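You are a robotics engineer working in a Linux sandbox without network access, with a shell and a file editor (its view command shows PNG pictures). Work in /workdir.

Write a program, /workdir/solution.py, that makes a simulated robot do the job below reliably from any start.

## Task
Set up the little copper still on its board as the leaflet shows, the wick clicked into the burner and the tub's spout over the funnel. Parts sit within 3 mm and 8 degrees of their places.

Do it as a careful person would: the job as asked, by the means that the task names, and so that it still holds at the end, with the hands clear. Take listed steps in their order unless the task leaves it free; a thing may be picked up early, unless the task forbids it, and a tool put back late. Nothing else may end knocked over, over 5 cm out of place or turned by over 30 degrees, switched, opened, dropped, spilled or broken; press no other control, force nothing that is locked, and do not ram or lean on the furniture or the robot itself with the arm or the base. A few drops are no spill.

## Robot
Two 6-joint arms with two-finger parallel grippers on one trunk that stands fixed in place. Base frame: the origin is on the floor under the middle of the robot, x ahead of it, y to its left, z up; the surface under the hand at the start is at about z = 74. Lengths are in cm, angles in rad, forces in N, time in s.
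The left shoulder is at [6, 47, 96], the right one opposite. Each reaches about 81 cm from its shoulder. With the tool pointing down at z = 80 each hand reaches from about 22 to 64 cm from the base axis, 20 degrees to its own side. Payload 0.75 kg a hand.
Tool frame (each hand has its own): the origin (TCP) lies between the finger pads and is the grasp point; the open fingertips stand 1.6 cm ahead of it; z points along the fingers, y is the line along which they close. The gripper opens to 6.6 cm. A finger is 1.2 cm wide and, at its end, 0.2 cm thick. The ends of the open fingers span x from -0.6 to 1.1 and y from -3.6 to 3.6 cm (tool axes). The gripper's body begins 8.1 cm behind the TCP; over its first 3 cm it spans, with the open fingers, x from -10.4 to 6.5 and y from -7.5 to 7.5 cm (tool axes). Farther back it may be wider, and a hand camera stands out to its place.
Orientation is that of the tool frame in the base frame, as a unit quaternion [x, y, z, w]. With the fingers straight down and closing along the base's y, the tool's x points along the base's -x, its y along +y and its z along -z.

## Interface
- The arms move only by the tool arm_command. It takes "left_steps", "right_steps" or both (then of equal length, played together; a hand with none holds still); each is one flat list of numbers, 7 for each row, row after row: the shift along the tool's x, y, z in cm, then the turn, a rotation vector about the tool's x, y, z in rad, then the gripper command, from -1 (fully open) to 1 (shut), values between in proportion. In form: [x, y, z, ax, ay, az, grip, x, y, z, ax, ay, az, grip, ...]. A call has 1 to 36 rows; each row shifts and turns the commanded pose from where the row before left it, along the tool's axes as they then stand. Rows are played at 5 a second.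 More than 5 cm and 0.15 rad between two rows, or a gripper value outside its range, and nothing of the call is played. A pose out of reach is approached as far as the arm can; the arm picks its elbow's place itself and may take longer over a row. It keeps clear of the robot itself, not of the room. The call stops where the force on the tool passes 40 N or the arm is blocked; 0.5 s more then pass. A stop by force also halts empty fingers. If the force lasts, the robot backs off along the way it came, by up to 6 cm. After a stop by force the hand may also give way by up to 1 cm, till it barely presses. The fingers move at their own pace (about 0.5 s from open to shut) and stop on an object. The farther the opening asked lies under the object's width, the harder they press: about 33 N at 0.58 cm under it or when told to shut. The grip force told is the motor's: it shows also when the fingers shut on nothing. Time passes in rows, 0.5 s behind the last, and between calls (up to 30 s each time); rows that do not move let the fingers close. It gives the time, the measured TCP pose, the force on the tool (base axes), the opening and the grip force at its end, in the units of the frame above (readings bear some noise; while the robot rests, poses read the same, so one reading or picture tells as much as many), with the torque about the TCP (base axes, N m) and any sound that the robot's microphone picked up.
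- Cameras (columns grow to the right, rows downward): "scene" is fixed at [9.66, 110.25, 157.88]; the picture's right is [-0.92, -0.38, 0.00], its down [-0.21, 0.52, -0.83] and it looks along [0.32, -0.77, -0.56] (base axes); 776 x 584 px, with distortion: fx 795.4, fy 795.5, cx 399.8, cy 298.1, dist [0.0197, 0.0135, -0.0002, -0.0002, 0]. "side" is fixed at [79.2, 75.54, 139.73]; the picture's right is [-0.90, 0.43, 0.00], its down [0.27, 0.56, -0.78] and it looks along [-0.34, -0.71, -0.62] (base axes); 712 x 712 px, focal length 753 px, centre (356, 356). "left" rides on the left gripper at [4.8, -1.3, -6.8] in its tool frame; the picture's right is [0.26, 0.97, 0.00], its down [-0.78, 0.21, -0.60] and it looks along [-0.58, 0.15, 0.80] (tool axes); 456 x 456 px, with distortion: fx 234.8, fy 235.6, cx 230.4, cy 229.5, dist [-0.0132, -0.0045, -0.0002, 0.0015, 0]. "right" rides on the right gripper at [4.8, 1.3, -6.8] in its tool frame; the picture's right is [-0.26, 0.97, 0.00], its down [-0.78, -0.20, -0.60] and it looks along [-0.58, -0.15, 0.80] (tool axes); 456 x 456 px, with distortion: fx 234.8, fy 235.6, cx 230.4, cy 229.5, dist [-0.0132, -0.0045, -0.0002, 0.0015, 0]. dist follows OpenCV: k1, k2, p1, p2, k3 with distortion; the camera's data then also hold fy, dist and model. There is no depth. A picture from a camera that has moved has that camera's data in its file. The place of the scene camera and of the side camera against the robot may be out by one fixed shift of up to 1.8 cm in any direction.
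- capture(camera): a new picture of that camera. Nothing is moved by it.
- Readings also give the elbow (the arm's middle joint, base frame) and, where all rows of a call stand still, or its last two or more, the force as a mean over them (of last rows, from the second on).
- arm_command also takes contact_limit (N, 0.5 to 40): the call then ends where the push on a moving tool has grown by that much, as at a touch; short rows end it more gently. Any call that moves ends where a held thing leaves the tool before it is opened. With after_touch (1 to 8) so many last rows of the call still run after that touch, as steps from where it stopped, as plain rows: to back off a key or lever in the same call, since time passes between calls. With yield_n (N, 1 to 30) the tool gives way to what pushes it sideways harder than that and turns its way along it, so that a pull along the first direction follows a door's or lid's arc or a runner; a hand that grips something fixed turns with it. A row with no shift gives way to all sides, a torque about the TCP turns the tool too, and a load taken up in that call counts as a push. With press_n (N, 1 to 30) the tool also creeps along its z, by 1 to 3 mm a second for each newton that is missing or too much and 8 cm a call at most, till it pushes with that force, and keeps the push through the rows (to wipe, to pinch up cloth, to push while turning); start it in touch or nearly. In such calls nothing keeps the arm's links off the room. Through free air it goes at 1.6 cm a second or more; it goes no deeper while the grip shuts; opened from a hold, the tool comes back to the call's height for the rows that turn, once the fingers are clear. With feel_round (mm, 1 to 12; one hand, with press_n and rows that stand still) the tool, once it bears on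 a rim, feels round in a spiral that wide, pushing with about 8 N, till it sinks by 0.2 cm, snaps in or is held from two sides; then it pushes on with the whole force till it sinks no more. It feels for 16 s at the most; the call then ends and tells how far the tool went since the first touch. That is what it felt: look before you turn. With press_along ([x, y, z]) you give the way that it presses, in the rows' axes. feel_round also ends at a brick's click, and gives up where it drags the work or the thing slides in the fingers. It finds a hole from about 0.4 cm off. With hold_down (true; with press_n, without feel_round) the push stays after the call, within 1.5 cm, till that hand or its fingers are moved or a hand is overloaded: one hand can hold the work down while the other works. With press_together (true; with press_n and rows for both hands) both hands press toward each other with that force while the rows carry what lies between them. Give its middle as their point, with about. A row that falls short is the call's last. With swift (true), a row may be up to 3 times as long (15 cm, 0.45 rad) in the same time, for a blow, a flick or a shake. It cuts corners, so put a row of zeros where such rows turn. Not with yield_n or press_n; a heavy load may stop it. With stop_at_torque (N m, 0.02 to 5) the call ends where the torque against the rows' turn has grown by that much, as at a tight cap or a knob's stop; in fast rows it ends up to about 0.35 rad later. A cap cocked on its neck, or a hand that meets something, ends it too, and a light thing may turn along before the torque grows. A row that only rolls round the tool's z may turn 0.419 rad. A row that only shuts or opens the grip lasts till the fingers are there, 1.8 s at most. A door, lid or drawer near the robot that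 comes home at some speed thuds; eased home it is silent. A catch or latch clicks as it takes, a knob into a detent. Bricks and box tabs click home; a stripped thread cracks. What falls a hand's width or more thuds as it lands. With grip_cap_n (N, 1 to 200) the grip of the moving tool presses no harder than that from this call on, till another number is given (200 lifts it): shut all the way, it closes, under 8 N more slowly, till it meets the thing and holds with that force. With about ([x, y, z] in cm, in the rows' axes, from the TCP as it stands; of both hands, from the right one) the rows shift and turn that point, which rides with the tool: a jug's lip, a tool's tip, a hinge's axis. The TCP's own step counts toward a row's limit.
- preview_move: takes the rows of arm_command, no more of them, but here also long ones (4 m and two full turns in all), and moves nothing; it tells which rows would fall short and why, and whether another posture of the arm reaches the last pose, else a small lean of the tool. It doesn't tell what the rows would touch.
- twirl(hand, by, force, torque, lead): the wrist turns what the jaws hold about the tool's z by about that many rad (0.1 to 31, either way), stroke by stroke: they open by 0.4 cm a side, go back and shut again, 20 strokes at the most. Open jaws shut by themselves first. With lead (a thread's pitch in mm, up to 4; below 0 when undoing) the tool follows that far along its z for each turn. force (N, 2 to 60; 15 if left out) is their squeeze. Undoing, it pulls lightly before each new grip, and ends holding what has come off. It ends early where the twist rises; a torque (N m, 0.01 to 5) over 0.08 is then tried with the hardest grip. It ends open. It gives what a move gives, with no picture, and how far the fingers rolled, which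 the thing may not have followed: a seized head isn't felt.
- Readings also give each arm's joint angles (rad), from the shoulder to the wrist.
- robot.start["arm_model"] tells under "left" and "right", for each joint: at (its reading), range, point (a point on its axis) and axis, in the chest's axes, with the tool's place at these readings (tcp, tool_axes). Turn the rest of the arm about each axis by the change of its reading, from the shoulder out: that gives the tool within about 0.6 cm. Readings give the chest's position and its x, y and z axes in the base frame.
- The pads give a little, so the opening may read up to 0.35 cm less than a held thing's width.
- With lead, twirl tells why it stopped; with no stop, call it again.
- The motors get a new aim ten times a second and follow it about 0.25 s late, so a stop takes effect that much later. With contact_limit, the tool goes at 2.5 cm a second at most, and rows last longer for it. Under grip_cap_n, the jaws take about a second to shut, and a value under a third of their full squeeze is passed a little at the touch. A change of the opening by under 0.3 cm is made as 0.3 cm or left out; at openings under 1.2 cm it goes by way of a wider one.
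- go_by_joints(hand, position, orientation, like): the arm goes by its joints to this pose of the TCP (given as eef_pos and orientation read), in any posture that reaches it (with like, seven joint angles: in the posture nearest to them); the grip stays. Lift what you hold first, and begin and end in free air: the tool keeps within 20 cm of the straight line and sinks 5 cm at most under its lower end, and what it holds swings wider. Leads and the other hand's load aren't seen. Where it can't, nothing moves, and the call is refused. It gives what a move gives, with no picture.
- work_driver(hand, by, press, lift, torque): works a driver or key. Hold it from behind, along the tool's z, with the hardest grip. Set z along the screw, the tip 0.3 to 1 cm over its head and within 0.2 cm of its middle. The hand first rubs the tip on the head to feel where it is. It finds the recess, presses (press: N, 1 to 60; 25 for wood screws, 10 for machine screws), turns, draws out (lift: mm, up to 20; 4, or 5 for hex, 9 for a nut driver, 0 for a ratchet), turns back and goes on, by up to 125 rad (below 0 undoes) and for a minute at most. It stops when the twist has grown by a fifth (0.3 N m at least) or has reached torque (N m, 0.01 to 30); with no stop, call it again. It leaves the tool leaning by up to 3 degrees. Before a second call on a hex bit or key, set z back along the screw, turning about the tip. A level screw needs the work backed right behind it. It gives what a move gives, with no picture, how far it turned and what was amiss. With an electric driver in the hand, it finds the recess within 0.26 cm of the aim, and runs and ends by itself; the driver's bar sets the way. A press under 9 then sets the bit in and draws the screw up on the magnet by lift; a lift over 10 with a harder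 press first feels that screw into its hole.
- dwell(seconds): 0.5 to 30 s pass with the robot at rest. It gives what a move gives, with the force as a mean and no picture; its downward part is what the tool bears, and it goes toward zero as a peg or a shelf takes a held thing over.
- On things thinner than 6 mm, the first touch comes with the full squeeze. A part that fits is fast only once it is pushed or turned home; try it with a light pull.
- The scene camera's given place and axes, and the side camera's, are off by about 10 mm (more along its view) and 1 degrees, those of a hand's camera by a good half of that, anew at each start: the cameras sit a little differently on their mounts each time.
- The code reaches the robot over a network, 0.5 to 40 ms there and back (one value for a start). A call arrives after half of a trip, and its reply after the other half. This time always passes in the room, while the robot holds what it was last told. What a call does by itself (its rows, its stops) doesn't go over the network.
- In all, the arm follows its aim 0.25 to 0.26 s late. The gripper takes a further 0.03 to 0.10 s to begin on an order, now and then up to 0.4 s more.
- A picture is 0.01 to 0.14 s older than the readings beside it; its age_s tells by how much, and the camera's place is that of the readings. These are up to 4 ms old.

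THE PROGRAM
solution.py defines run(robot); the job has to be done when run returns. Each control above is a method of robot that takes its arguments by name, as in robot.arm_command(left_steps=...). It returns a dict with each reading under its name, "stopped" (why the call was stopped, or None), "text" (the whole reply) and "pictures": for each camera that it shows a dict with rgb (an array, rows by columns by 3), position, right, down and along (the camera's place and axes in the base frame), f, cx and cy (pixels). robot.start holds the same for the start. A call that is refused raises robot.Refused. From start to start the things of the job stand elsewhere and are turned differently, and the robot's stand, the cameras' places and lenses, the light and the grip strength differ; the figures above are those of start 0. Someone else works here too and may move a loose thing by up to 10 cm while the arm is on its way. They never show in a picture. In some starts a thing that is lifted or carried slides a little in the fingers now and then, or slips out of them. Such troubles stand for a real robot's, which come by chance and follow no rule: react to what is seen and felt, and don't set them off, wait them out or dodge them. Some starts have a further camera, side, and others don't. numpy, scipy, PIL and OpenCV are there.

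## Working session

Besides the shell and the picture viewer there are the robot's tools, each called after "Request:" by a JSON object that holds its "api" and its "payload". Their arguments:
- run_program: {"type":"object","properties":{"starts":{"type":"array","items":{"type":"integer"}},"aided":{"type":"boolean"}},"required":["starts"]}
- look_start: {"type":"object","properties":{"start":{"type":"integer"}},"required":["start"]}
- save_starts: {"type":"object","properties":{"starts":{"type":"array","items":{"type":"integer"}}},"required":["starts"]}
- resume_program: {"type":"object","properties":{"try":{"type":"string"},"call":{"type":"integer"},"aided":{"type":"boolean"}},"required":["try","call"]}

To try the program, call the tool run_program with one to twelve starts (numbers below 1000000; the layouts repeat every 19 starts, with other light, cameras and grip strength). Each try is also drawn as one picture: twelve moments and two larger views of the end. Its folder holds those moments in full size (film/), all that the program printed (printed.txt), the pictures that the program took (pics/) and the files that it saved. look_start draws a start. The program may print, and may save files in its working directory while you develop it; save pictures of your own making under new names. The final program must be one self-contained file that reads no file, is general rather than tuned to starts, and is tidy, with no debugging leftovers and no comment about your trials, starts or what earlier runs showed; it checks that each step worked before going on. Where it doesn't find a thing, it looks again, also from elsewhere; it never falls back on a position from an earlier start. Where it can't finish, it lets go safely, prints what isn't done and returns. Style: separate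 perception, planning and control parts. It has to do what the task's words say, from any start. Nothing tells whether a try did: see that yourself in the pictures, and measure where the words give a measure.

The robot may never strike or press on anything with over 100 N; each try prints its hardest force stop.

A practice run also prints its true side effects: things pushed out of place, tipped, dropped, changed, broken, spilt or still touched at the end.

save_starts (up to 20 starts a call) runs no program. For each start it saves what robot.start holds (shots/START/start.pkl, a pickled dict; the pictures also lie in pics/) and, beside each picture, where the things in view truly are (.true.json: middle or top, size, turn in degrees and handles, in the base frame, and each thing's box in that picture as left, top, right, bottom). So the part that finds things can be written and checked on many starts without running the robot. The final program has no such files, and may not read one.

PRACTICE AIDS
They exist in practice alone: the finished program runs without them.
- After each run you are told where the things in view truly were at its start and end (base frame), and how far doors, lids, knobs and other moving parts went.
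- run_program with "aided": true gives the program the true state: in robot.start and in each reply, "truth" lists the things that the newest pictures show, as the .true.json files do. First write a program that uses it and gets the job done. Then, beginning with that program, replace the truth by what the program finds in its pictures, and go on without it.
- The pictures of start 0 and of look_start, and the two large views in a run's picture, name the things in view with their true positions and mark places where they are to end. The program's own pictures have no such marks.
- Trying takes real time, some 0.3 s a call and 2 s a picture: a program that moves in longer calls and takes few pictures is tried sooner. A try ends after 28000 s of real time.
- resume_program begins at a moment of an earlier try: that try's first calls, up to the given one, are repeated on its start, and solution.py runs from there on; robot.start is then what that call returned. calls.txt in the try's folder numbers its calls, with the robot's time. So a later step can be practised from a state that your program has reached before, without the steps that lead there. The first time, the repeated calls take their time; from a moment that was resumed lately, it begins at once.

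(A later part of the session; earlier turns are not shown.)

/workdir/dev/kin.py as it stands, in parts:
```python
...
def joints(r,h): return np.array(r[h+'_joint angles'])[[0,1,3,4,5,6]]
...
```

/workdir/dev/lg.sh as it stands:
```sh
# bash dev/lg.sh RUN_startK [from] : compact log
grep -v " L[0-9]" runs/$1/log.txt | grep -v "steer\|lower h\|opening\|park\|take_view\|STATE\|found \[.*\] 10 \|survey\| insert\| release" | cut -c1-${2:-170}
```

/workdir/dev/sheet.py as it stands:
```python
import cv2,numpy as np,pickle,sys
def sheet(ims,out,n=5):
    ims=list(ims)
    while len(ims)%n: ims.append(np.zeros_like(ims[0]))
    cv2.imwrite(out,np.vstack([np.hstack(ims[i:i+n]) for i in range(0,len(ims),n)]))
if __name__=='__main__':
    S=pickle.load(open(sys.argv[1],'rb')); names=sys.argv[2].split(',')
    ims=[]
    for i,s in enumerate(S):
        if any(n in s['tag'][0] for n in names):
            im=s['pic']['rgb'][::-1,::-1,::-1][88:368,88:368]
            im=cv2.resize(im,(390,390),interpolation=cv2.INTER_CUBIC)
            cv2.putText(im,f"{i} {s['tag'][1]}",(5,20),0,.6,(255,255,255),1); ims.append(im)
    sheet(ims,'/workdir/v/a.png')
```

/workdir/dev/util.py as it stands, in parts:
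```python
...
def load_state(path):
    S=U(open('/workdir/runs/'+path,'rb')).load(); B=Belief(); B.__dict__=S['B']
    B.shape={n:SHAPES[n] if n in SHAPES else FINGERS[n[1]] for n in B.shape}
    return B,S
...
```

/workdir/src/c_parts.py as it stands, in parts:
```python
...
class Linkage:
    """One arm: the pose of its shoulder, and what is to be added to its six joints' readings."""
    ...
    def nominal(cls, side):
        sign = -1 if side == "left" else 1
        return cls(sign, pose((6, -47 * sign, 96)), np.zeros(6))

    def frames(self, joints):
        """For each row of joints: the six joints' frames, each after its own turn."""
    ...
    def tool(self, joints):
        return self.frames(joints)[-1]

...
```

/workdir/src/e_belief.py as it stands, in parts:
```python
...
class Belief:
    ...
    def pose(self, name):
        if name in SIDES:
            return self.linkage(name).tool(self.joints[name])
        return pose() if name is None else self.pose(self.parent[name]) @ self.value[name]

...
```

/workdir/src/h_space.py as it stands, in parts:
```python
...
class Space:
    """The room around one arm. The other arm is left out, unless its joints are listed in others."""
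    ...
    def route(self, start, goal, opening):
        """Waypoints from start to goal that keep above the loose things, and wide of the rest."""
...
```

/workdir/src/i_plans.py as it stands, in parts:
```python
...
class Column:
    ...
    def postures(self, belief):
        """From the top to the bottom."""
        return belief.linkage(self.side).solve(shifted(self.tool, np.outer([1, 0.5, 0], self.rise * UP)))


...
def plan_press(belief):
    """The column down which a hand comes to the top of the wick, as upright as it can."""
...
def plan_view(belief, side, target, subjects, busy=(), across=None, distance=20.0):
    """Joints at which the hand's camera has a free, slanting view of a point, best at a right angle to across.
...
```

```bash
cd /workdir && cat src/d_picture.py src/g_finder.py; cat dev/util.py dev/see.py dev/ed.py
```

```text
# =====================================================================================
# Perception: pictures, and where a model's edges lie in them
# =====================================================================================

EDGE_COLOURS = np.array([[0.33, 0.33, 0.33], [0.75, -0.75, 0.0], [0.3, 0.3, -0.6]], np.float32)


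class Picture:
    def __init__(self, side, data):
        self.side = side
        self.arms = {}
        self.rgb = np.asarray(data["rgb"])
        self.size = np.array(self.rgb.shape[1::-1])
        self.focal = np.array([data["f"], data.get("fy", data["f"])])
        self.centre = np.array([data["cx"], data["cy"]])
        self.dist = np.array(data.get("dist", np.zeros(5)), float)
        u, _, v = np.linalg.svd(np.c_[data["right"], data["down"], data["along"]])
        self.told = pose(data["position"], u @ v)
        self.contrast = cv2.GaussianBlur(self.rgb.astype(np.float32) @ EDGE_COLOURS.T, (0, 0), 0.5)

    def project(self, view, points):
        """Pixels of points for a camera at pose view; those out of the lens's range land far outside."""
        local = (np.asarray(points) - view[:3, 3]) @ view[:3, :3]
        x, y = np.moveaxis(local[..., :2] / np.maximum(local[..., 2:], 1e-3), -1, 0)
        r2 = x * x + y * y
        k1, k2, p1, p2, k3 = self.dist
        gain = 1 + r2 * (k1 + r2 * (k2 + r2 * k3))
        bent = np.stack([x * gain + 2 * p1 * x * y + p2 * (r2 + 2 * x * x),
                         y * gain + 2 * p2 * x * y + p1 * (r2 + 2 * y * y)], -1)
        return np.where(((r2 < 3) & (local[..., 2] > 0.5))[..., None], bent * self.focal + self.centre, -1e4)

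    def rays(self, view, pixels):
        matrix = np.array([[self.focal[0], 0, self.centre[0]], [0, self.focal[1], self.centre[1]], [0, 0, 1]])
        flat = cv2.undistortPoints(np.asarray(pixels, float).reshape(-1, 1, 2), matrix, self.dist).reshape(-1, 2)
        return unit(np.c_[flat, np.ones(len(flat))]) @ view[:3, :3].T

    def holds(self, pixels, border=3):
        return ((pixels > border) & (pixels < self.size - 1 - border)).all(-1)

    def edge_strength(self, pixels, normals, offsets):
        """The colour's slope across each edge point, at these offsets along its normal."""
        spots = pixels[:, None] + offsets[:, None] * normals[:, None]
        along = normals[:, None, ::-1] * [1, -1]
        slope = 0
        for side in (-1.3, 0, 1.3):
            for sign in (-1, 1):
                at = (spots + side * along + sign * 0.6 * normals[:, None]).astype(np.float32)
                slope = slope + sign * cv2.remap(self.contrast, at, None, cv2.INTER_CUBIC,
                                                 borderMode=cv2.BORDER_REPLICATE)
        return np.linalg.norm(slope, axis=-1) / 3.6

    @cached_property
    def tints(self):
        """At half size: each pixel's redness, blueness and brightness, as logarithms against the table's."""
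        logs = np.log(cv2.resize(self.rgb.astype(np.float32), None, fx=0.5, fy=0.5, interpolation=cv2.INTER_AREA) + 12)
        tints = logs @ np.array([[1, 0, 1 / 3], [-1, -1, 1 / 3], [0, 1, 1 / 3]], np.float32)
        green = -cv2.blur(tints[..., :2], (5, 5)).max(-1)
        return tints - np.median(tints[green >= np.percentile(green, 85)], axis=0)

    @cached_property
    def paints(self):
        """At half size: the log-likelihood of each paint at each pixel."""
        result = {}
        for paint, clusters in PAINTS.items():
            density = sum((1 + (((self.tints - row[:3]) / row[3:]) ** 2).sum(-1) / 8) ** -5.5 / np.prod(row[3:])
                          for row in np.array(clusters, np.float32))
            result[paint] = np.log(density / len(clusters) + 0.02)
        return result

    @cached_property
    def table_top(self):
        """At half size: the convex hull of the table's colour."""
        green = cv2.erode((self.paints["table"] > 5).astype(np.uint8), np.ones((5, 5)))
        return cv2.fillConvexPoly(green, cv2.convexHull(cv2.findNonZero(green)), 1) > 0 if green.any() else green > 0

    @cached_property
    def edge_maps(self):
        """For eight directions of the normal: how clearly an edge runs through each pixel, from 0 to 1."""
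        slopes = np.stack([cv2.Sobel(self.contrast, -1, *order) for order in ((1, 0), (0, 1))], -1) / 8
        normals = rot_z(np.arange(8) * np.pi / 8)[:, :2, 0].T.astype(np.float32)
        across = np.sqrt(((slopes @ normals) ** 2).sum(2))
        clear = np.maximum(across - np.roll(across, 4, axis=-1), 0)
        return clear / (clear + 5)

    def edge_nearness(self, pixels, normals, radius):
        """For sets of edge points: how clear an edge with the same normal lies within about radius pixels."""
        size = 2 * int(radius) + 1
        maps = cv2.GaussianBlur(cv2.dilate(self.edge_maps, np.ones((size, size))), (0, 0), 0.3 + radius / 2)
        x, y = np.moveaxis(np.clip(pixels + 0.5, 0, self.size - 1).astype(int), -1, 0)
        return np.where(self.holds(pixels, 0), maps[y, x, np.round(heading(normals) * 8 / np.pi).astype(int) % 8], 0.3)


class Outline:
    """The visible edge points of the wanted bodies; each body is a list of solids with a pose.

    moves tells how each point's pixel follows seven numbers for each wanted body: its shift, its turn,
    and by how many pixels it looks fatter than it is. rates is the part of that along the point's normal.
    """

    def __init__(self, picture, view, bodies, wanted, step=4.0):
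        self.picture = picture
        eye, focal = view[:3, 3], picture.focal[0]
        solids = [(solid, place @ solid.place) for shape, place in bodies.values() for solid in shape]
        found = []
        for index, name in enumerate(wanted):
            shape, body_place = bodies[name]
            for number, solid in enumerate(shape):
                place = body_place @ solid.place
                offset = apply(place, solid.middle) - eye
                distance = np.linalg.norm(offset)
                if offset @ view[:3, 2] < 0.55 * distance - solid.reach:
                    continue
                for points, tangents, outward, contour in solid.edges(apply(inverse(place), eye), step * distance / focal):
                    found.append(np.c_[apply(place, points), tangents @ place[:3, :3].T, outward @ place[:3, :3].T,
                                       contour, np.full((len(points), 2), (index, number))])
        table = np.vstack(found + [np.zeros((0, 12))])
        table = table[picture.holds(picture.project(view, table[:, :3]))]
        sight = table[:, :3] + 0.03 * table[:, 6:9] - eye
        table = table[cast(solids, eye, unit(sight))[0] > np.linalg.norm(sight, axis=1) - 0.12]
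        points = table[:, :3]
        pixels = picture.project(view, points)
        slopes = np.stack([picture.project(view, points + 0.01 * axis) - pixels for axis in np.eye(3)], -1) / 0.01
        normals = unit(np.einsum("nij,nj->ni", slopes, table[:, 3:6]))[:, ::-1] * [1, -1]
        normals *= np.where(np.einsum("ni,nij,nj->n", normals, slopes, table[:, 6:9]) < 0, -1, 1)[:, None]
        contour = table[:, 9] > 0
        keep = ~self._crowded(pixels, normals, contour, step)
        self.pixels, self.normals, self.contour = pixels[keep], normals[keep], contour[keep]
        self.body, self.solid = table[keep, 10].astype(int), table[keep, 11].astype(int)
        levers = points[keep] - np.array([bodies[name][1][:3, 3] for name in wanted])[self.body]
        slopes = np.concatenate([slopes[keep], np.cross(levers[:, None], slopes[keep]),
                                 (self.normals * self.contour[:, None])[..., None]], -1)
        owner = self.body[:, None] == np.arange(len(wanted))
        self.moves = (slopes[:, :, None] * owner[:, None, :, None]).reshape(len(slopes), 2, 7 * len(wanted))
        self.rates = np.einsum("ni,nik->nk", self.normals, self.moves)

    @staticmethod
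    def _crowded(pixels, normals, contour, step):
        """Creases that run so close beside another edge that the picture blurs the two into one."""
        crowded = np.zeros(len(pixels), bool)
        if len(pixels):
            a, b = cKDTree(pixels).query_pairs(step, output_type="ndarray").T
            gap = np.abs(((pixels[a] - pixels[b]) * normals[a]).sum(1))
            close = (np.abs((normals[a] * normals[b]).sum(1)) > 0.9) & (gap > 0.5) & (gap < 2.5)
            crowded[a[close]] = crowded[b[close]] = True
        return crowded & ~contour

    def candidates(self, reach, count=4):
        """For each point: the offsets of the strongest picture edges along its normal, and their worth."""
        if not len(self.pixels):
            return np.zeros((0, count)), np.zeros((0, count))
        offsets = np.arange(-reach - 0.5, reach + 0.6, 0.5)
        strength = self.picture.edge_strength(self.pixels, self.normals, offsets)
        left, middle, right = strength[:, :-2], strength[:, 1:-1], strength[:, 2:]
        peak = np.where((middle > left) & (middle >= right), middle, 0)
        where = offsets[1:-1] + 0.25 * (left - right) / np.minimum(left + right - 2 * middle, -1e-6) * (peak > 0)
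        best = np.argsort(-peak, axis=1)[:, :count]
        peak, where = np.take_along_axis(peak, best, 1), np.take_along_axis(where, best, 1)
        worth = peak ** 2 / (peak ** 2 + 4.0 ** 2) * np.sqrt(peak / (peak[:, :1] + 1e-6))
        return where, worth * np.where(self.contour, 1.0, 0.6)[:, None]


def soft_match(where, worth, moved, blur):
    """Each point's likely edge offset, and its weight, once the points have moved by so many pixels."""
    likely = worth * np.exp(-0.5 * ((where - moved[:, None]) / blur) ** 2)
    total = likely.sum(1)
    return (likely * where).sum(1) / (total + 1e-9), total / (total + 0.25)

# =====================================================================================
# Perception: finding a thing whose pose is unknown, first by its colours, then by its edges
# =====================================================================================


class Sought:
    """A thing with whatever rides on it, and about a hundred spots on it with their paints."""

    def __init__(self, belief, name):
        self.names = [name] + [other for other in belief.things() if other != name and belief.root(other) == name]
        self.shape = list(SHAPES[name])
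        for rider in self.names[1:]:
            self.shape += placed(SHAPES[rider], inverse(belief.pose(name)) @ belief.pose(rider))
        spacings = np.array([0.3 + solid.reach / 20 for solid in self.shape])
        skins = [skin_of([solid], spacing) for solid, spacing in zip(self.shape, spacings)]
        areas = [len(skin) for skin in skins] * spacings ** 2
        dice = np.random.default_rng(0)
        spots = [(point, solid.paint) for solid, skin, share in zip(self.shape, skins, areas / areas.sum())
                 for point in dice.permutation(skin)[:int(min(7, 50 / len(skins)) + 80 * share)]]
        self.spots, self.paints = (np.array(column) for column in zip(*spots))
        self.middle = self.spots.mean(0)
        self.extent = np.linalg.norm(self.spots - self.middle, axis=1).mean()


@cache
def resting_poses(name):
    """The ways in which a part may stand or lie on the table: one for each side of its profile's hull."""
    hull = ConvexHull(skin_of(SHAPES[name], 0.2)[:, 1:].round(1))
    long = np.linalg.norm(np.diff(hull.points[hull.simplices], axis=1), axis=-1)[:, 0] > 0.7
    tilts = wrap(-np.pi / 2 - heading(hull.equations[long]))
    return on_table(name, rot_about(0, thinned((tilts if name in KEYED else np.abs(tilts))[:, None], 0.2)[:, 0]))


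def on_table(name, turns):
    return pose(np.outer(TABLE - (skin_of(SHAPES[name], 0.3) @ turns[:, 2].T).min(0), UP), turns)


class Clues:
    """What a picture's colours show that the known things do not explain."""

    def __init__(self, belief, picture, sought):
        belief.recall(picture)
        self.picture, self.sought, self.view = picture, sought, belief.pose((picture.side, "camera"))
        solids = [(solid, place @ solid.place) for name, (shape, place) in belief.bodies().items()
                  if name != (picture.side, "palm") for solid in shape]
        eye, (columns, rows) = self.view[:3, 3], picture.size // 4
        rays = picture.rays(self.view, grid(np.arange(rows), np.arange(columns))[:, ::-1] * 4 + 1.5)
        depth, which = cast(solids, eye, rays)
        ground = (eye + rays * (eye[2] - TABLE) / np.maximum(-rays[:, 2:], 1e-3))[:, :2]
        outside = ((ground < TABLE_SPAN[0]) | (ground > TABLE_SPAN[1])).any(1)
        depth[outside & ~picture.table_top[::2, ::2].ravel()] = 0

        def widened(values):
            wide = cv2.dilate(values.reshape(rows, columns).astype(np.float32), np.ones((3, 3)))
            return cv2.resize(wide, picture.tints.shape[1::-1], interpolation=cv2.INTER_NEAREST)

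        self.depth = -widened(-np.minimum(depth, 1e3))
        shown = np.array([solid.paint for solid, _ in solids] + ["table"])[which]
        explained = np.maximum(picture.paints["table"], np.max(list(picture.paints.values()), axis=0) - 4)
        for paint in set(shown):
            explained = np.maximum(explained, np.where(widened(shown == paint), picture.paints[paint], -9))
        kinds, self.kind = np.unique(sought.paints, return_inverse=True)
        gains = [cv2.GaussianBlur(np.clip((picture.paints[paint] - explained) / 3, -1, 1), (0, 0), 0.6) for paint in kinds]
        self.main = gains[self.kind[0]]
        gains = [gain if paint == "table" else np.maximum(gain, np.minimum(self.main, 0.4))
                 for gain, paint in zip(gains, kinds)]
        window = (int(2.2 * sought.extent * picture.focal[0] / (eye[2] - TABLE)) | 1,) * 2
        self.gains = np.array([gain - gain.clip(0) * cv2.blur(gain.clip(0), window) for gain in gains])

    def guesses(self, rests, count, dice):
        """Poses that put some spot of the thing onto a pixel of its main paint."""
        pixels = np.argwhere((self.gains[self.kind[0]] > 0.3) & (self.depth > 8))[:, ::-1] * 2 + 0.5
        if not len(pixels):
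            return np.zeros((0, 4, 4))
        rays = self.picture.rays(self.view, dice.choice(pixels, count))
        poses = pose(rotation=rot_z(dice.uniform(0, 2 * np.pi, count))) @ dice.choice(rests, count)
        spots = apply(poses, dice.choice(self.sought.spots, (count, 1)))[:, 0]
        return shifted(poses, self.view[:3, 3] + rays * (spots[:, 2:] - self.view[2, 3]) / rays[:, 2:] - spots)

    def weigh(self, poses):
        """For each pose: the mean gain of the thing's spots, and the share of them in plain view."""
        points = apply(poses, self.sought.spots)
        pixels = self.picture.project(self.view, points)
        x, y = np.moveaxis(np.clip(pixels, 0, self.picture.size - 1).astype(int) // 2, -1, 0)
        plain = self.picture.holds(pixels) & (np.linalg.norm(points - self.view[:3, 3], axis=-1) < self.depth[y, x] + 1)
        return np.array([(self.gains[self.kind, y, x] * plain).mean(-1), plain.mean(-1)])

    def spill(self, place):
        """The share of the thing's outline beyond which its paint goes on."""
        outline = Outline(self.picture, self.view, {None: (self.sought.shape, place)}, [None])
        pixels = outline.pixels + 2.9 * outline.normals
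        if not len(pixels):
            return 0.0
        solids = [(solid, place @ solid.place) for solid in self.sought.shape]
        x, y = pixels.T.astype(int) // 2
        counted = (cast(solids, self.view[:3, 3], self.picture.rays(self.view, pixels))[1] < 0) & (self.depth[y, x] > 8)
        return (self.main[y, x] > 0.3)[counted].sum() / (counted.sum() + 3)


@dataclass
class Find:
    """A pose that was checked against the pictures, and the belief that follows if it is taken."""
    mark: float
    place: np.ndarray
    spread: tuple
    belief: Belief


class Finder:
    """Looks for one thing in some pictures; with nearby, only around the place where it was last seen."""

    STANDING = (0.8, 0.8, 0.01, 0.002, 0.002, 0.1)
    LYING = (0.5, 0.5, 0.03, 0.015, 0.015, 0.3)
    LOOSE = (0.5, 0.5, 0.5, 0.3, 0.3, 0.3)
    HINTED = (0.3, 0.3, 0.1, 0.03, 0.03, 0.05)

    def __init__(self, belief, pictures, name, nearby=False):
        self.name, self.pictures, self.sought, self.nearby = name, pictures, Sought(belief, name), nearby
        self.belief, self.dice = belief, np.random.default_rng(0)
        self.clues = self._clues(belief, [])

    def _clues(self, belief, known):
        belief = belief.branch()
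        belief.shape.update({name: [] for name in self.sought.names} | {self.name: known})
        if self.name not in belief.value:
            belief.forget(self.name)
        return [Clues(belief, picture, self.sought) for picture in self.pictures]

    def _fill(self, poses):
        gain, plain = sum(clues.weigh(poses) for clues in self.clues)
        return gain / (plain + 0.5)

    def _distinct(self, poses, spacing, count):
        """The best of the poses that lie at least spacing apart."""
        fills = self._fill(poses)
        poses = poses[np.argsort(-fills)[:(fills > -0.1).sum()]]
        centres = apply(poses, self.sought.middle[None])[:, 0]
        return poses[np.isin(centres[:, 0], thinned(centres, spacing)[:count, 0])][:count]

    def finds(self, rests, spread, count=5):
        """The few poses that suit the colours best, each checked."""
        poses = np.vstack([clues.guesses(rests, 2400 // len(self.clues), self.dice) for clues in self.clues])
        possible = ((poses[:, :2, 3] > (23, -64)) & (poses[:, :2, 3] < (76, 74))).all(1)
        if self.name != "leaflet" and "leaflet" in self.belief.shape:
            across, behind, _ = apply(inverse(self.belief.pose("leaflet")), poses[:, :3, 3]).T
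            possible &= (behind < -1.5) | (np.abs(across) > 26)
        if self.nearby:
            possible &= np.linalg.norm(poses[:, :2, 3] - self.belief.pose(self.name)[:2, 3], axis=1) < 14
        best = self._distinct(poses[possible], 1.5, 2 * count)
        if not len(best):
            return []
        free, size, middle = spread == self.LOOSE, self.sought.extent, self.sought.middle
        for scale in np.geomspace(0.3 * size, 0.15, 6):
            steps = self.dice.normal(size=(len(best), 40, 6)) * scale * [1, 1, free, free / size, free / size, 1 / size]
            steps[:, :8] = np.outer(np.arange(8) * np.pi / 4, np.eye(6)[5])
            trials = nudged((best @ pose(middle)).repeat(40, 0), steps.reshape(-1, 6)) @ pose(-middle)
            best = trials.reshape(-1, 40, 4, 4)[np.arange(len(best)), self._fill(trials).reshape(-1, 40).argmax(1)]
        return [self.check(place, spread) for place in self._distinct(best, 1.0, count)]

    def check(self, place, spread):
        """Fits a pose to the edges in the clearest pictures."""
        belief = self.belief.branch()
        belief.add_thing(self.name, place, spread)
        plain = np.array([clues.weigh(place[None])[1, 0] for clues in self.clues])
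        marks, weights = [0.0], [4]
        for index in np.argsort(-plain)[:min(4, (plain > 0.2).sum())]:
            clues = self.clues[index]
            belief.recall(clues.picture)
            fit = Fit(belief, clues.picture, self.sought.names)
            fit.commit()
            seen = clues.view @ inverse(belief.pose((clues.picture.side, "camera"))) @ belief.pose(self.name)
            gain, share = clues.weigh(seen[None])[:, 0]
            if fit.scores:
                marks.append(np.mean(list(fit.scores.values())) + 0.3 * gain / (share + 0.01) - 0.5 * clues.spill(seen))
                weights.append(share * min(fit.outline.contour.sum(), 50))
        place = belief.pose(self.name)
        oddness = 0.05 * (spread == self.LOOSE) + 0.06 * (self.name != "wick" and not upright(place))
        return Find(np.average(marks, weights=weights) - oddness, place, spread, belief)

    def attitudes(self, middle):
        """Checks every way of lying with the thing's middle at a point, on the table or on something low."""
        rests = resting_poses(self.name)
        poses = [pose(rotation=rot_z(turn)) @ rest for rest in rests
                 for turn in np.arange(0, 6.2, 0.63 if abs(rest[2, 2]) < 0.98 else 7)]
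        shifts = middle - apply(np.array(poses), self.sought.middle[None])[:, 0]
        finds = [self.check(shifted(place, shift * (1, 1, 0)), self.LYING) for place, shift in zip(poses, shifts)]
        finds += [self.check(shifted(place, shift), self.LOOSE) for place, shift in zip(poses, shifts) if shift[2] > 0.4]
        best = max(finds, key=lambda other: other.mark)
        return [best, self.check(best.place, self.LOOSE)]

    def all_finds(self, hints, tipped):
        """Standing anywhere, at the hinted poses and, if it may have tipped, lying anywhere."""
        finds = self.finds(pose(TABLE * UP)[None], self.STANDING) + [self.check(place, self.HINTED) for place in hints]
        if self.name == "wick" or (tipped and self.name in SEATS):
            anyhow = on_table(self.name, Rotation.random(200, random_state=0).as_matrix())
            finds += self.finds(resting_poses(self.name), self.LYING, 3)
            finds += self.finds(shifted(anyhow, np.outer(np.linspace(0, 1.5, 200), UP)), self.LOOSE, 3)
            finds.sort(key=lambda find: -find.mark)
            middles = apply(np.array([find.place for find in finds]).reshape(-1, 4, 4), self.sought.middle[None])[:, 0]
            for middle in thinned(middles, 2 + self.sought.extent)[:2] if finds else ():
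                finds += self.attitudes(middle)
        return finds

    def best_turn(self, find):
        """With the thing's main solid taken as known, its other solids tell how it is turned."""
        middle = pose(apply(find.place, self.sought.shape[0].middle))
        poses = middle @ pose(rotation=rot_z(np.arange(0, 360, 3) * DEG)) @ inverse(middle) @ find.place
        gain, plain = sum(clues.weigh(poses) for clues in self._clues(find.belief, self.sought.shape[:1]))
        fills = gain / (plain.max() + 0.5)
        finds = {index: self.check(poses[index], find.spread) for index in {0, 60, fills.argmax()}}
        return finds[max(finds, key=lambda index: finds[index].mark + fills[index])]


def find_things(belief, pictures, hints, tipped=False, nearby=False):
    """Finds things that look alike, each in a place of its own, and tells the belief; returns their marks.

    hints lists the things, each with the poses at which it is likely to be.
    """
    names = list(hints)
    finders = [Finder(belief, pictures, name, nearby) for name in names]
    choices = [finder.all_finds(hints[finder.name], tipped) for finder in finders]
    spots = [[pose((*find.place[:2, 3], TABLE)) for find in finds if find.mark > 0.85] for finds in choices]
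    for index, (finder, finds) in enumerate(zip(finders, choices)):
        finds += [finder.check(spot, Finder.STANDING) for spot in sum(spots[:index] + spots[index + 1:], [])]
        choices[index] = sorted([find for find in finds if find.mark > 0.4], key=lambda find: -find.mark)[:12] + [None]

    def worth(choice):
        finds = [find for find in choice if find]
        return sum(find.mark for find in finds) - sum(np.linalg.norm(a.place[:3, 3] - b.place[:3, 3]) < 3
                                                      for a, b in combinations(finds, 2))

    marks = {}
    for name, find in zip(names, max(product(*choices), key=worth)):
        find = find and Finder(belief, pictures, name).best_turn(find)
        if find and find.mark > 0.7:
            belief.adopt(find.belief)
            marks[name] = find.mark
    return marks
exec(open('/workdir/dev/load.py').read())
sys.path.insert(0,'/workdir/dev')
from sheet import sheet
SHORT={'plug':'wick'}
def truth_poses(T):
    out={}
    for t in T:
        n=t['name'].split()[-1]; n=SHORT.get(n,n)
        if n not in SHAPES: continue
        c=np.array(t['centre']); R=rot_z(t['yaw']*DEG); p=np.r_[c[:2],t['foot_top_z'][0]]
        if n=='tub': p=p-2.1*R[:,0]
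        if n=='leaflet': p=p-9.65*R[:,1]; p[2]=74
        if n=='wick' and t['tilt']: R=R@rot_y(-t['tilt']*DEG); p=c-1.3*R[:,2]
        out[n]=pose(p,R)
    return out
def draw(pic,o,centre=None,half=228,zoom=1.4,gain=1.,r=12):
    im=cv2.convertScaleAbs(pic.rgb[...,::-1].copy(),alpha=gain)
    if centre is None: centre=pic.size/2
    M=np.array([[-zoom,0,zoom*(half+centre[0])],[0,-zoom,zoom*(half+centre[1])]],float)
    im=cv2.warpAffine(im,M,(int(2*half*zoom),)*2,flags=cv2.INTER_CUBIC)
    if o is not None:
      for p,c in zip(o.pixels,o.contour):
        q=M[:,:2]@p+M[:,2]
        if (q>-5).all() and (q<2*half*zoom+5).all(): cv2.circle(im,tuple((q*16).astype(int).tolist()),r,(255,255,0) if c else (255,0,255),-1,cv2.LINE_AA,4)
    return im
def overlay(B,pic,names=None,**k):
    bodies={n:b for n,b in B.bodies().items() if n!=(pic.side,'palm')}
    return draw(pic,Outline(pic,B.pose((pic.side,'camera')),bodies,names or list(B.shape)),**k)
def jr(r,h): return np.array(r[h+'_joint angles'])[[0,1,3,4,5,6]]
def load_survey(path):
    D=pickle.load(open(path,'rb')); st=D['start']; B=Belief(); M={}
    for h in SIDES:
        M[h]=inverse(Linkage.nominal(h).tool(jr(st,h)))@Picture(h,st['pictures'][h]).told; B.add_arm(h,jr(st,h),M[h]); B.move_arm(h,jr(st,h),6.6)
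    for s in D['shots']:
        h=s['side']; s['P']=Picture(h,s['pic']); s['joints'][h]=Linkage.nominal(h).solve(s['P'].told@inverse(M[h]))
    def at(s):
        for h in SIDES: B.move_arm(h,s['joints'][h],s['width'][h])
    for s in D['shots'][1:]+D['shots'][:1]:
        at(s); h=s['side']; f=Fit(B,s['P'],[(h,1),(h,-1)])
        if min(f.scores.values())>.85: f.commit()
    T={}
    for s in [st]+D['shots']: T.update(truth_poses(s['truth']))
    return D,B,at,T
def prep(k):
    D,B,at,T=load_survey(f'/workdir/runs/016_start{k}/survey.pkl'); pics=[]
    for s in D['shots']: s['P'].arms={h:(s['joints'][h],s['width'][h]) for h in SIDES}; pics.append(s['P'])
    return B,pics,T
import json
class U(pickle.Unpickler):
    def find_class(s,m,n): return globals()[n] if n in globals() and not m.startswith(('numpy','scipy')) else super().find_class(m,n)
def load_state(path):
    S=U(open('/workdir/runs/'+path,'rb')).load(); B=Belief(); B.__dict__=S['B']
    B.shape={n:SHAPES[n] if n in SHAPES else FINGERS[n[1]] for n in B.shape}
    return B,S
def load_pic(run,tag,B,S,width=6.6,other=None):
    d=json.load(open(f'/workdir/runs/{run}/pics/{tag}.json')); d['rgb']=cv2.imread(f'/workdir/runs/{run}/pics/{tag}.png')[...,::-1].copy()
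    h=tag.split('_')[1]; p=Picture(h,d); o=other_side(h)
    p.arms={h:(Linkage.nominal(h).solve(p.told@inverse(S['mounts'][h])),width),o:(B.joints[o] if other is None else other,6.6)}
    return p
# python dev/see.py RUN i j k ... [half=..]: overlays of looks (belief after the look)
exec(open('/workdir/dev/util.py').read())
class U(pickle.Unpickler):
    def find_class(s,m,n): return globals()[n] if n in globals() and not m.startswith(('numpy','scipy')) else super().find_class(m,n)
def load_look(run,i):
    B0,side,arms,w,d,val,par,T=U(open(f'/workdir/runs/{run}/looks/{i:03d}.pkl','rb')).load()
    D=B0; B0=Belief(); B0.__dict__=D; B0.shape={n:SHAPES[n] if n in SHAPES else FINGERS[n[1]] for n in D['shape']}
    d['rgb']=cv2.imdecode(d['rgb'],1); p=Picture(side,d); p.arms=arms; B=B0.branch(); B.value,B.parent=val,par
    return B0,B,p,w,T
if __name__=='__main__':
    o=dict(half=100,n=3,raw=0); o.update({a.split('=')[0]:int(a.split('=')[1]) for a in sys.argv[2:] if '=' in a}); ims=[]
    for i in [int(a) for a in sys.argv[2:] if '=' not in a]:
        B0,B,p,w,T=load_look(sys.argv[1],i)
        c=None if o['half']>=228 else p.project(B.pose((p.side,'camera')),apply(B.pose(w[0]),(0,0,1)))
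        z=1290/o['n']/2/o['half']
        im=draw(p,None,c,o['half'],z,1.3) if o['raw'] else overlay(B,p,centre=c,half=o['half'],zoom=z,gain=1.3,r=10)
        cv2.putText(im,f'{i} {p.side}',(5,18),0,.55,(255,255,255),1); ims.append(im)
    sheet(ims,'/workdir/v/a.png',o['n'])
def sub(p,*pairs):
    p='/workdir/'+p; s=open(p).read()
    for a,b in zip(pairs[::2],pairs[1::2]):
        assert a in s,(p,a)
        s=s.replace(a,b)
    open(p,'w').write(s)
def between(p,a,b,new):
    p='/workdir/'+p; s=open(p).read(); i=s.index(a); j=s.index(b,i) if b else len(s)
    open(p,'w').write(s[:i]+new+s[j:])
```

```bash
cd /workdir && bash dev/lg.sh 029_start7 200 | tail -70
```

```text
  34.8 c24  find_again wick
  74.5 c29   found ['wick'] 2 {'wick': (0.92, [38.2, 28.5, 75.0], 90, -85)} 3.9s
  74.5 c29  pick burner col(left [38.63 46.7  76.59] lean19 b73 rise10.5)
  98.3 c51  place burner seat(board )
 126.4 c80    settle burner [ 0.03  0.08 -0.    0.09 -0.12  0.  ]
 126.4 c80  settle burner [0.03 0.08 0.   0.   0.   0.  ]
 126.4 c80  pick wick col(left [38.42 26.14 75.99] lean29 b-85 rise10.5)
 132.2 c84   TROUBLE in pick the wick is not where it was believed to be
 133.7 c85  find_again wick
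 151.6 c91   found ['wick'] 2 {'wick': (0.95, [43.1, 32.2, 75.0], 90, -148)} 7.0s
 151.6 c91  pick wick col(left [42.14 31.43 76.25] lean0 b-38 rise10.5)
 177.5 c105  place wick seat(None [38. 26. 75.])
 195.3 c123    settle wick [0.08 0.15 0.07 0.45 0.38 1.15]
 195.3 c123  pick wick col(left [39.37 24.07 75.99] lean30 b-51 rise10.5)
 213.9 c139  place wick seat(burner )
 256.0 c188    settle wick [-0.05  0.01 -0.06  0.03  0.22 -0.  ]
 256.0 c188  settle wick [-0.05  0.01 -0.06 -0.    0.   -0.  ]
 256.0 c188  press_wick
 274.9 c204   push 0.5 [-1.9, 2.3, 6.7] [49.71, 7.94, 80.55] [0.955, 0.185, 0.229, -0.027] [50.7  8.1 77.2]
 275.8 c205   push 1.0 [-8.6, 7.8, 11.9] [49.8, 7.89, 80.5] [0.955, 0.184, 0.232, -0.026] [50.7  8.1 77.2]
 276.8 c206   push 1.5 [-8.5, 6.6, 16.4] [49.86, 7.86, 80.49] [0.954, 0.186, 0.233, -0.024] [50.7  8.1 77.2]
 277.7 c207   REPLY arm_command None ['heard: snap']
 277.7 c207   push 2.0 [-16.0, 13.6, 21.3] [49.84, 7.85, 80.41] [0.954, 0.188, 0.234, -0.025] [50.7  8.1 77.2]
 278.6 c208   push 2.5 [-17.2, 16.0, 24.2] [49.84, 7.83, 80.4] [0.953, 0.188, 0.235, -0.024] [50.7  8.1 77.2]
 286.0 c214   settle wick [-0.04 -0.05  0.1   0.12  0.01  0.  ]
 286.0 c214   TROUBLE in press_wick the wick has not clicked
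 286.0 c214  settle wick [-0.04 -0.05  0.1   0.   -0.    0.  ]
 286.0 c214  press_wick
 295.2 c227   push 0.5 [-4.0, 1.5, 9.9] [49.76, 7.81, 80.54] [0.956, 0.182, 0.229, -0.026] [50.8  8.1 77.1]
 296.2 c228   push 1.0 [-4.1, 0.9, 14.7] [49.81, 7.78, 80.5] [0.955, 0.184, 0.231, -0.024] [50.8  8.1 77.1]
 297.1 c229   push 1.5 [-11.1, 7.3, 18.3] [49.89, 7.74, 80.51] [0.955, 0.184, 0.233, -0.023] [50.8  8.1 77.1]
 298.0 c230   push 2.0 [-16.0, 14.8, 21.7] [49.93, 7.69, 80.55] [0.954, 0.185, 0.235, -0.022] [50.8  8.1 77.1]
 299.0 c231   push 2.5 [-16.5, 12.7, 24.1] [49.98, 7.66, 80.56] [0.953, 0.187, 0.237, -0.021] [50.8  8.1 77.1]
 299.9 c232   push 3.0 [-21.6, 17.8, 28.3] [50.06, 7.63, 80.58] [0.953, 0.186, 0.238, -0.02] [50.8  8.1 77.1]
 307.8 c238   settle wick [-0.12 -0.08  0.36 -1.01  3.12 -0.03]
 307.8 c238   TROUBLE in press_wick the wick does not sit in its place
 320.8 c240  END real 350 cpu 90
```

```bash
cd /workdir && for k in 2 17 12; do echo == $k; bash dev/lg.sh 029_start$k 200 | tail -60; done
```

```text
== 2
  34.6 c24  find_again wick
  76.0 c30   found ['wick'] 2 {'wick': (0.95, [59.3, 19.0, 75.2], 89, -133)} 4.0s
  76.0 c30  pick thermometer col(left [59.39  1.56 77.73] lean44 b-38 rise10.5)
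 106.6 c52  place thermometer seat(holder )
 157.4 c117   TROUBLE in place the thermometer does not go into its place
 159.5 c119  place thermometer seat(holder )
 204.1 c188   TROUBLE in place the thermometer does not go into its place
 206.6 c190  place thermometer seat(holder )
 274.6 c290    settle thermometer [ 0.   -0.04  0.04  0.09  0.54 -0.  ]
 274.6 c290  pick burner col(left [54.06 25.81 76.58] lean19 b-16 rise10.5)
 292.4 c304  place burner seat(board )
 316.4 c334    settle burner [ 0.04  0.07 -0.04 -0.26 -0.29  0.  ]
 316.4 c334  settle burner [ 0.04  0.07 -0.   -0.   -0.    0.  ]
 316.4 c334  pick wick col(left [58.12 18.07 76.24] lean14 b-4 rise10.5)
 338.6 c352  place wick seat(None [32. 24. 75.])
 357.4 c370    settle wick [-0.36 -0.43  0.04  0.21  0.17 -3.01]
 357.4 c370  pick wick col(left [33.43 23.26 76.25] lean1 b-46 rise10.5)
 379.3 c387  place wick seat(None [32. 24. 75.])
 398.1 c408    settle wick [ 0.04  0.06  0.11 -1.56 -1.31 -0.17]
 398.1 c408  pick wick col(left [33.45 22.19 75.99] lean30 b-50 rise10.5)
 411.4 c422  place wick seat(burner )
 469.3 c483    settle wick [ 0.01 -0.02 -0.08 -0.97  0.79 -0.  ]
 469.3 c483  settle wick [ 0.01 -0.02 -0.08 -0.   -0.    0.  ]
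 469.3 c483  press_wick
 487.1 c501   TROUBLE in press_wick the fingers did not close on the wick as they should
 488.4 c502  settle wick [ 0.2   0.    0.26  0.03 -4.5   0.01]
 488.4 c502  press_wick
 511.9 c525   TROUBLE in press_wick the fingers did not close on the wick as they should
 524.2 c528  END real 544 cpu 112
== 17
 187.8 c114    settle wick [-0.29 -0.21  0.03  0.63  0.53 -2.33]
 187.8 c114  pick wick col(left [45.23 29.26 76.25] lean15 b-47 rise10.5)
 208.8 c130  place wick seat(None [44. 30. 75.])
 230.5 c153    settle wick [ 0.13 -0.04  0.11 -0.45 -0.38 -0.47]
 230.5 c153  pick wick col(left [45.36 28.29 75.99] lean30 b-49 rise10.5)
 247.2 c170  place wick seat(burner )
 282.6 c209    settle wick [-0.06 -0.06 -0.1  -1.68  1.46 -0.  ]
 282.6 c209  settle wick [-0.06 -0.06 -0.1  -0.   -0.    0.  ]
 282.6 c209  press_wick
 285.3 c211   TROUBLE in press_wick the right arm stopped: out of reach
 285.3 c211  settle wick [-0.06 -0.06 -0.1   0.    0.    0.  ]
 285.3 c211  press_wick
 286.2 c212  Traceback (most recent call last):
  File "<string>", line 92, in run
  File "solution.py", line 10, in run
    job.run()
    ~~~~~~~^^
  File "/workdir/src/m_job.py", line 60, in run
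    self.step() if self.stocked else self.take_stock()
    ~~~~~~~~~^^
  File "solution.py", line 8, in step
    else: _s()
          ~~^^
  File "<string>", line 76, in step_
  File "/workdir/src/m_job.py", line 43, in step
    handler.press_wick()
    ~~~~~~~~~~~~~~~~~~^^
  File "<string>", line 35, in g
  File "/workdir/src/l_skills.py", line 83, in press_wick
       ~~~~~~~~~~~~~^^^^^^^^^^^^^^^^^^^^^^^^^^^^^^^^^^^^^^^^^^^^^^^^^^^^^^^^^^^^^^^^^^^^^^^^^^^^
                     busy=column.postures(self.belief), across=column.tool[:3, 2] - column.tool[:3, 0]):
                     ^^^^^^^^^^^^^^^^^^^^^^^^^^^^^^^^^^^^^^^^^^^^^^^^^^^^^^^^^^^^^^^^^^^^^^^^^^^^^^^^^^
  File "<string>", line 35, in g
    self._route(side, joints, OPEN)
    ~~~~~~~~~~~^^^^^^^^^^^^^^^^^^^^
  File "/workdir/src/k_rig.py", line 86, in _route
    arm.follow(path, 0.7)
    ~~~~~~~~~~^^^^^^^^^^^
  File "/workdir/src/j_arm.py", line 85, in follow
    self.send([row for aim in path - self.lag(path, ways) for row in self.rows_to(aim, pace)])
    ~~~~~~~~~^^^^^^^^^^^^^^^^^^^^^^^^^^^^^^^^^^^^^^^^^^^^^^^^^^^^^^^^^^^^^^^^^^^^^^^^^^^^^^^^^
  File "/workdir/src/j_arm.py", line 77, in send
    self.restate_aim()
    ~~~~~~~~~~~~~~~~^^
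  File "/workdir/src/j_arm.py", line 46, in restate_aim
    self.take(self.robot.go_by_joints(hand=self.side, position=self.aim[:3, 3].tolist(),
              ~~~~~~~~~~~~~~~~~~~~~~~^^^^^^^^^^^^^^^^^^^^^^^^^^^^^^^^^^^^^^^^^^^^^^^^^^^
                                      orientation=Rotation.from_matrix(self.aim[:3, :3]).as_quat().tolist(),
                                      ^^^^^^^^^^^^^^^^^^^^^^^^^^^^^^^^^^^^^^^^^^^^^^^^^^^^^^^^^^^^^^^^^^^^^^
                                      like=np.insert(self.aim_joints, 2, 0).tolist()))
                                      ^^^^^^^^^^^^^^^^^^^^^^^^^^^^^^^^^^^^^^^^^^^^^^^
  File "<string>", line 17, in g
           ~~~~~~~~~~~~^^
Refused: it found no way there; nothing moved

 286.2 c212  END real 330 cpu 93
== 12
  31.5 c24  find_again wick
  71.5 c28   found ['wick'] 2 {'wick': (0.82, [27.5, -0.3, 75.0], 89, 119)} 3.9s
  71.5 c28  pick burner col(left [47.35 50.83 76.55] lean35 b100 rise10.5)
  92.9 c44  place burner seat(board )
 124.2 c77    settle burner [ 0.01  0.06  0.02  0.02 -0.03  0.  ]
 124.2 c77  settle burner [ 0.01  0.06  0.    0.   -0.    0.  ]
 124.2 c77  pick wick col(left [26.78  0.88 76.25] lean0 b-170 rise10.5)
 160.6 c98  place wick seat(None [38.  4. 75.])
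 188.5 c123    settle wick [ 0.86 -0.02  0.09  0.96 -0.   -0.72]
 188.5 c123  pick wick col(right [37.15  1.73 75.99] lean30 b-88 rise10.5)
 213.5 c139  place wick seat(burner )
 240.8 c168    settle wick [-0.08 -0.   -0.1   0.18  2.19 -0.  ]
 240.8 c168  settle wick [-0.08 -0.   -0.1  -0.    0.   -0.  ]
 240.8 c168  press_wick
 259.5 c183   TROUBLE in press_wick the fingers did not close on the wick as they should
 277.9 c186  END real 309 cpu 85
```

```bash
cd /workdir && grep -A32 "press_wick" runs/029_start12/log.txt | cut -c1-200 | head -50; grep -A45 "469.3 c483  press_wick" runs/029_start2/log.txt | cut -c1-200 | head -70
```

```text
 240.8 c168  press_wick
 240.8 c168   take_view left [51.64 -1.78 78.31] ['wick', 'burner']
 249.8 c171   L63 r wick=89 moved [-0.06 -0.   -0.  ] | hol96 boa92 bur76 w2.62
 251.1 c173   L64 r wick=94 moved [-0.21  0.06 -0.31] | hol88 boa87 bur83 w2.62
 252.4 c175   L65 r wick=93 moved [-0.07  0.03 -0.19] | hol95 boa88 bur93 w2.62
 255.9 c179   L66 r wick=95 moved [-0.04  0.02 -0.05] | boa94 bur92 w2.62
 257.4 c181   L67 r wick=88 moved [-0.    0.02 -0.05] | boa93 bur93 w2.62
 258.6 c182   opening 0.00 -> 1.82
 259.5 c183   opening 2.58 -> 2.62
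 259.5 c183   TROUBLE in press_wick the fingers did not close on the wick as they should
 259.5 c183  STATE 183 ['wick']
 261.1 c184  STATE 184 ['wick']
 261.1 c184  STATE 184 ['wick']
 261.1 c184  park left
 270.5 c185  park right
 277.9 c186  END real 309 cpu 85
 469.3 c483  press_wick
 469.3 c483   take_view right [47.86 13.47 78.28] ['wick', 'burner']
 475.4 c486   L203 l wick=95 moved [-0.    0.03 -0.  ] | hol96 the95 boi95 tri91 boa91 bur94 w2.62
 476.5 c488   L204 l wick=95 moved [-0.03 -0.   -0.  ] | hol97 the95 tri89 boa94 bur96 w2.62
 477.6 c490   L205 l wick=91 moved [-0.   -0.01 -0.01] | hol97 tri82 boa96 bur92 w2.62
 481.0 c494   L206 l wick=96 moved [-0.16 -0.01 -0.34] | hol97 tri85 boa97 bur92 w2.62
 483.5 c497   L207 l wick=95 moved [-0.03 -0.   -0.02] | hol96 tri89 boa97 bur94 w2.62
 484.7 c499   L208 l wick=93 moved [ 0.01 -0.    0.02] | hol97 tri93 boa96 bur94 w2.62
 485.7 c500   opening 0.00 -> 1.82
 487.1 c501   opening 2.58 -> 2.62
 487.1 c501   TROUBLE in press_wick the fingers did not close on the wick as they should
 487.1 c501  STATE 501 ['wick']
 488.4 c502  settle wick [ 0.2   0.    0.26  0.03 -4.5   0.01]
 488.4 c502  press_wick
 488.4 c502   take_view right [47.63 13.48 77.93] ['wick', 'burner']
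 497.1 c505   L209 l wick=94 moved [ 0.15 -0.04 -0.  ] | hol98 tri92 boa93 bur97 w2.62
 498.2 c507   L210 l wick=91 moved [ 0. -0. -0.] | hol98 tri93 boa94 bur96 w2.62
 499.3 c509   L211 l wick=92 moved [-0.  0. -0.] | hol98 tri95 boa97 bur97 w2.62
 500.4 c511   L212 l wick=92 moved [-0.  0. -0.] | tri97 boa98 bur98 w2.62
 504.0 c515   L213 l wick=97 moved [-0.  0. -0.] | tri96 boa98 bur99 w2.62
 507.5 c519   L214 l wick=96 moved [-0.  0. -0.] | tri98 boa98 bur98 w2.62
 508.6 c521   L215 l wick=95 moved [-0. -0. -0.] | tri97 boa98 bur98 w2.62
 509.5 c523   L216 l wick=97 moved [-0.  0. -0.] | tri98 boa98 bur97 w2.62
 510.6 c524   opening 0.00 -> 1.78
 511.9 c525   opening 2.58 -> 2.59
 511.9 c525   TROUBLE in press_wick the fingers did not close on the wick as they should
 511.9 c525  park left
 519.0 c527  park right
 524.2 c528  END real 544 cpu 112
```

```bash
cd /workdir && python dev/see.py 029_start12 63 64 67 half=60 n=3 && cp v/a.png v/a1.png && python dev/see.py 029_start12 63 64 67 half=60 n=3 raw=1 && python -c "
import cv2,numpy as np
cv2.imwrite('/workdir/v/a.png',np.vstack([cv2.imread('/workdir/v/a1.png'),cv2.imread('/workdir/v/a.png')]))"
```

```text
(no output)
```

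View /workdir/v/a.png

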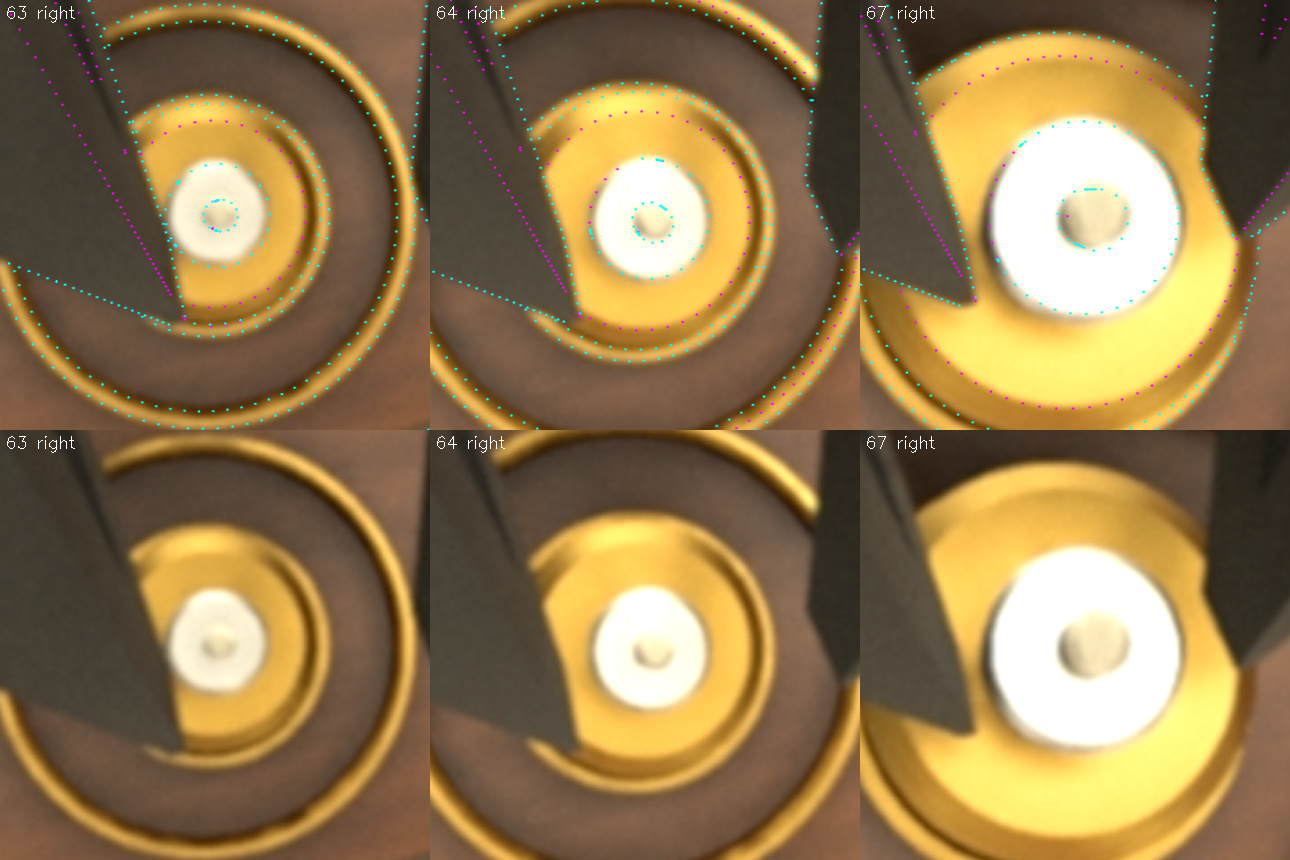

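```bash
cd /workdir && ls runs/029_start7 | head -20; sed -n 200,212p runs/029_start7/calls.txt | cut -c1-400; ls runs; grep -n "out of reach" -r runs/029_start17/calls.txt | head; tail -5 runs/029_start17/calls.txt | cut -c1-600
```

```text
calls.txt
film
film.png
log.txt
looks
pics
printed.txt
solution.py
state_123.pkl
state_188.pkl
state_214.pkl
state_238.pkl
state_24.pkl
state_80.pkl
state_84.pkl
200 272.0 s capture
201 272.9 s arm_command
202 272.9 s capture
203 273.9 s arm_command
204 274.9 s arm_command
205 275.8 s arm_command
206 276.8 s arm_command
207 277.7 s arm_command
208 278.6 s arm_command
209 280.8 s arm_command
210 281.7 s arm_command
211 284.4 s arm_command
212 284.4 s capture
002_start0
003_start0
004_start12
005_start10
006_start0
007_start0
008_start0
009_start0
010_start0
011_start0
012_start0
013_start0
014_start0
015_start0
016_start19
016_start20
016_start21
016_start22
016_start23
016_start24
016_start25
016_start26
016_start27
016_start28
017_start7
018_start7
019_start13
019_start14
019_start8
019_start9
020_start14
020_start7
020_start8
020_start9
021_start7
022_start7
022_start8
023_start1
023_start14
023_start7
023_start8
024_start1
024_start14
024_start7
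024_start8
025_start0
025_start1
025_start2
025_start4
026_start16
027_start12
028_start0
028_start12
028_start17
028_start7
029_start12
029_start17
029_start2
029_start7
208 280.9 s capture
209 282.6 s arm_command
210 284.5 s arm_command
211 285.3 s go_by_joints
212 286.2 s arm_command
```

```bash
cd /workdir && grep -B3 -A8 "282.6 c209  press_wick" runs/029_start17/log.txt | cut -c1-250; cat > dev/t8.py <<'E'
exec(open('/workdir/dev/util.py').read())
np.set_printoptions(precision=2,suppress=True,linewidth=200)
B,S=load_state('029_start17/state_209.pkl')
col=plan_press(B); print(col.side,col.tool[:3,3])
j=plan_view(B,'right',B.pose('wick')[:3,3]+UP,['wick','burner'],col.postures(B),across=col.tool[:3,2]-col.tool[:3,0])
print(B.joints['right'],j)
sp=Space(B,'right',[B.joints['left']]); path=sp.route(B.joints['right'],j,OPEN); print(np.array(path))
for q in np.linspace(B.joints['right'],path[0],8): print(q,Linkage.nominal('right').tool(q)[:3,3],Linkage.nominal('right').frames(q)[2][:3,3])
B,S=load_state('029_start17/state_211.pkl'); print(B.joints, B.pose('right')[:3,3])
E
python dev/t8.py; cat dev/load.py
```

```text
 282.6 c209    settle wick [-0.06 -0.06 -0.1  -1.68  1.46 -0.  ]
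 282.6 c209  STATE 209 ['wick']
 282.6 c209  settle wick [-0.06 -0.06 -0.1  -0.   -0.    0.  ]
 282.6 c209  press_wick
 282.6 c209   take_view right [48.54 17.66 78.26] ['wick', 'burner']
 285.3 c211    TROUBLE in take_view the right arm stopped: out of reach
 285.3 c211   TROUBLE in press_wick the right arm stopped: out of reach
 285.3 c211  STATE 211 ['wick']
 285.3 c211  settle wick [-0.06 -0.06 -0.1   0.    0.    0.  ]
 285.3 c211  press_wick
 285.3 c211   take_view right [48.54 17.66 78.26] ['wick', 'burner']
 286.2 c212  Traceback (most recent call last):
left [49.12 18.15 80.68]
[ 0.61  1.    0.81  0.75  1.11 -1.43] [ 0.9   0.91  0.86  0.31  0.77 -0.58]
[[ 0.9   0.91  0.86  0.31  0.77 -0.58]]
[ 0.61  1.    0.81  0.75  1.11 -1.43] [50.88 -0.91 85.56] [ 29.32 -30.76 107.32]
[ 0.65  0.98  0.82  0.68  1.06 -1.3 ] [50.14  0.47 85.46] [ 28.5  -29.87 107.65]
[ 0.69  0.97  0.82  0.62  1.01 -1.18] [49.38  1.85 85.49] [ 27.65 -29.03 107.99]
[ 0.73  0.96  0.83  0.56  0.97 -1.06] [48.58  3.25 85.65] [ 26.77 -28.23 108.32]
[ 0.78  0.95  0.84  0.5   0.92 -0.94] [47.75  4.67 85.94] [ 25.85 -27.47 108.65]
[ 0.82  0.94  0.85  0.43  0.87 -0.82] [46.84  6.11 86.36] [ 24.91 -26.76 108.98]
[ 0.86  0.92  0.86  0.37  0.82 -0.7 ] [45.86  7.59 86.91] [ 23.94 -26.1  109.31]
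[ 0.9   0.91  0.86  0.31  0.77 -0.58] [44.78  9.1  87.58] [ 22.94 -25.49 109.63]
{'left': array([ 0.95,  0.77,  1.39, -1.06,  1.34,  2.08]), 'right': array([ 0.82,  0.95,  0.83,  0.43,  0.87, -0.82])} [47.43  5.66 86.18]
import glob,sys,pickle,os,time
for _f in sorted(glob.glob('/workdir/src/*.py')):
    exec(compile(open(_f).read(),_f,'exec'))
np.set_printoptions(precision=1,suppress=True,linewidth=170)
```

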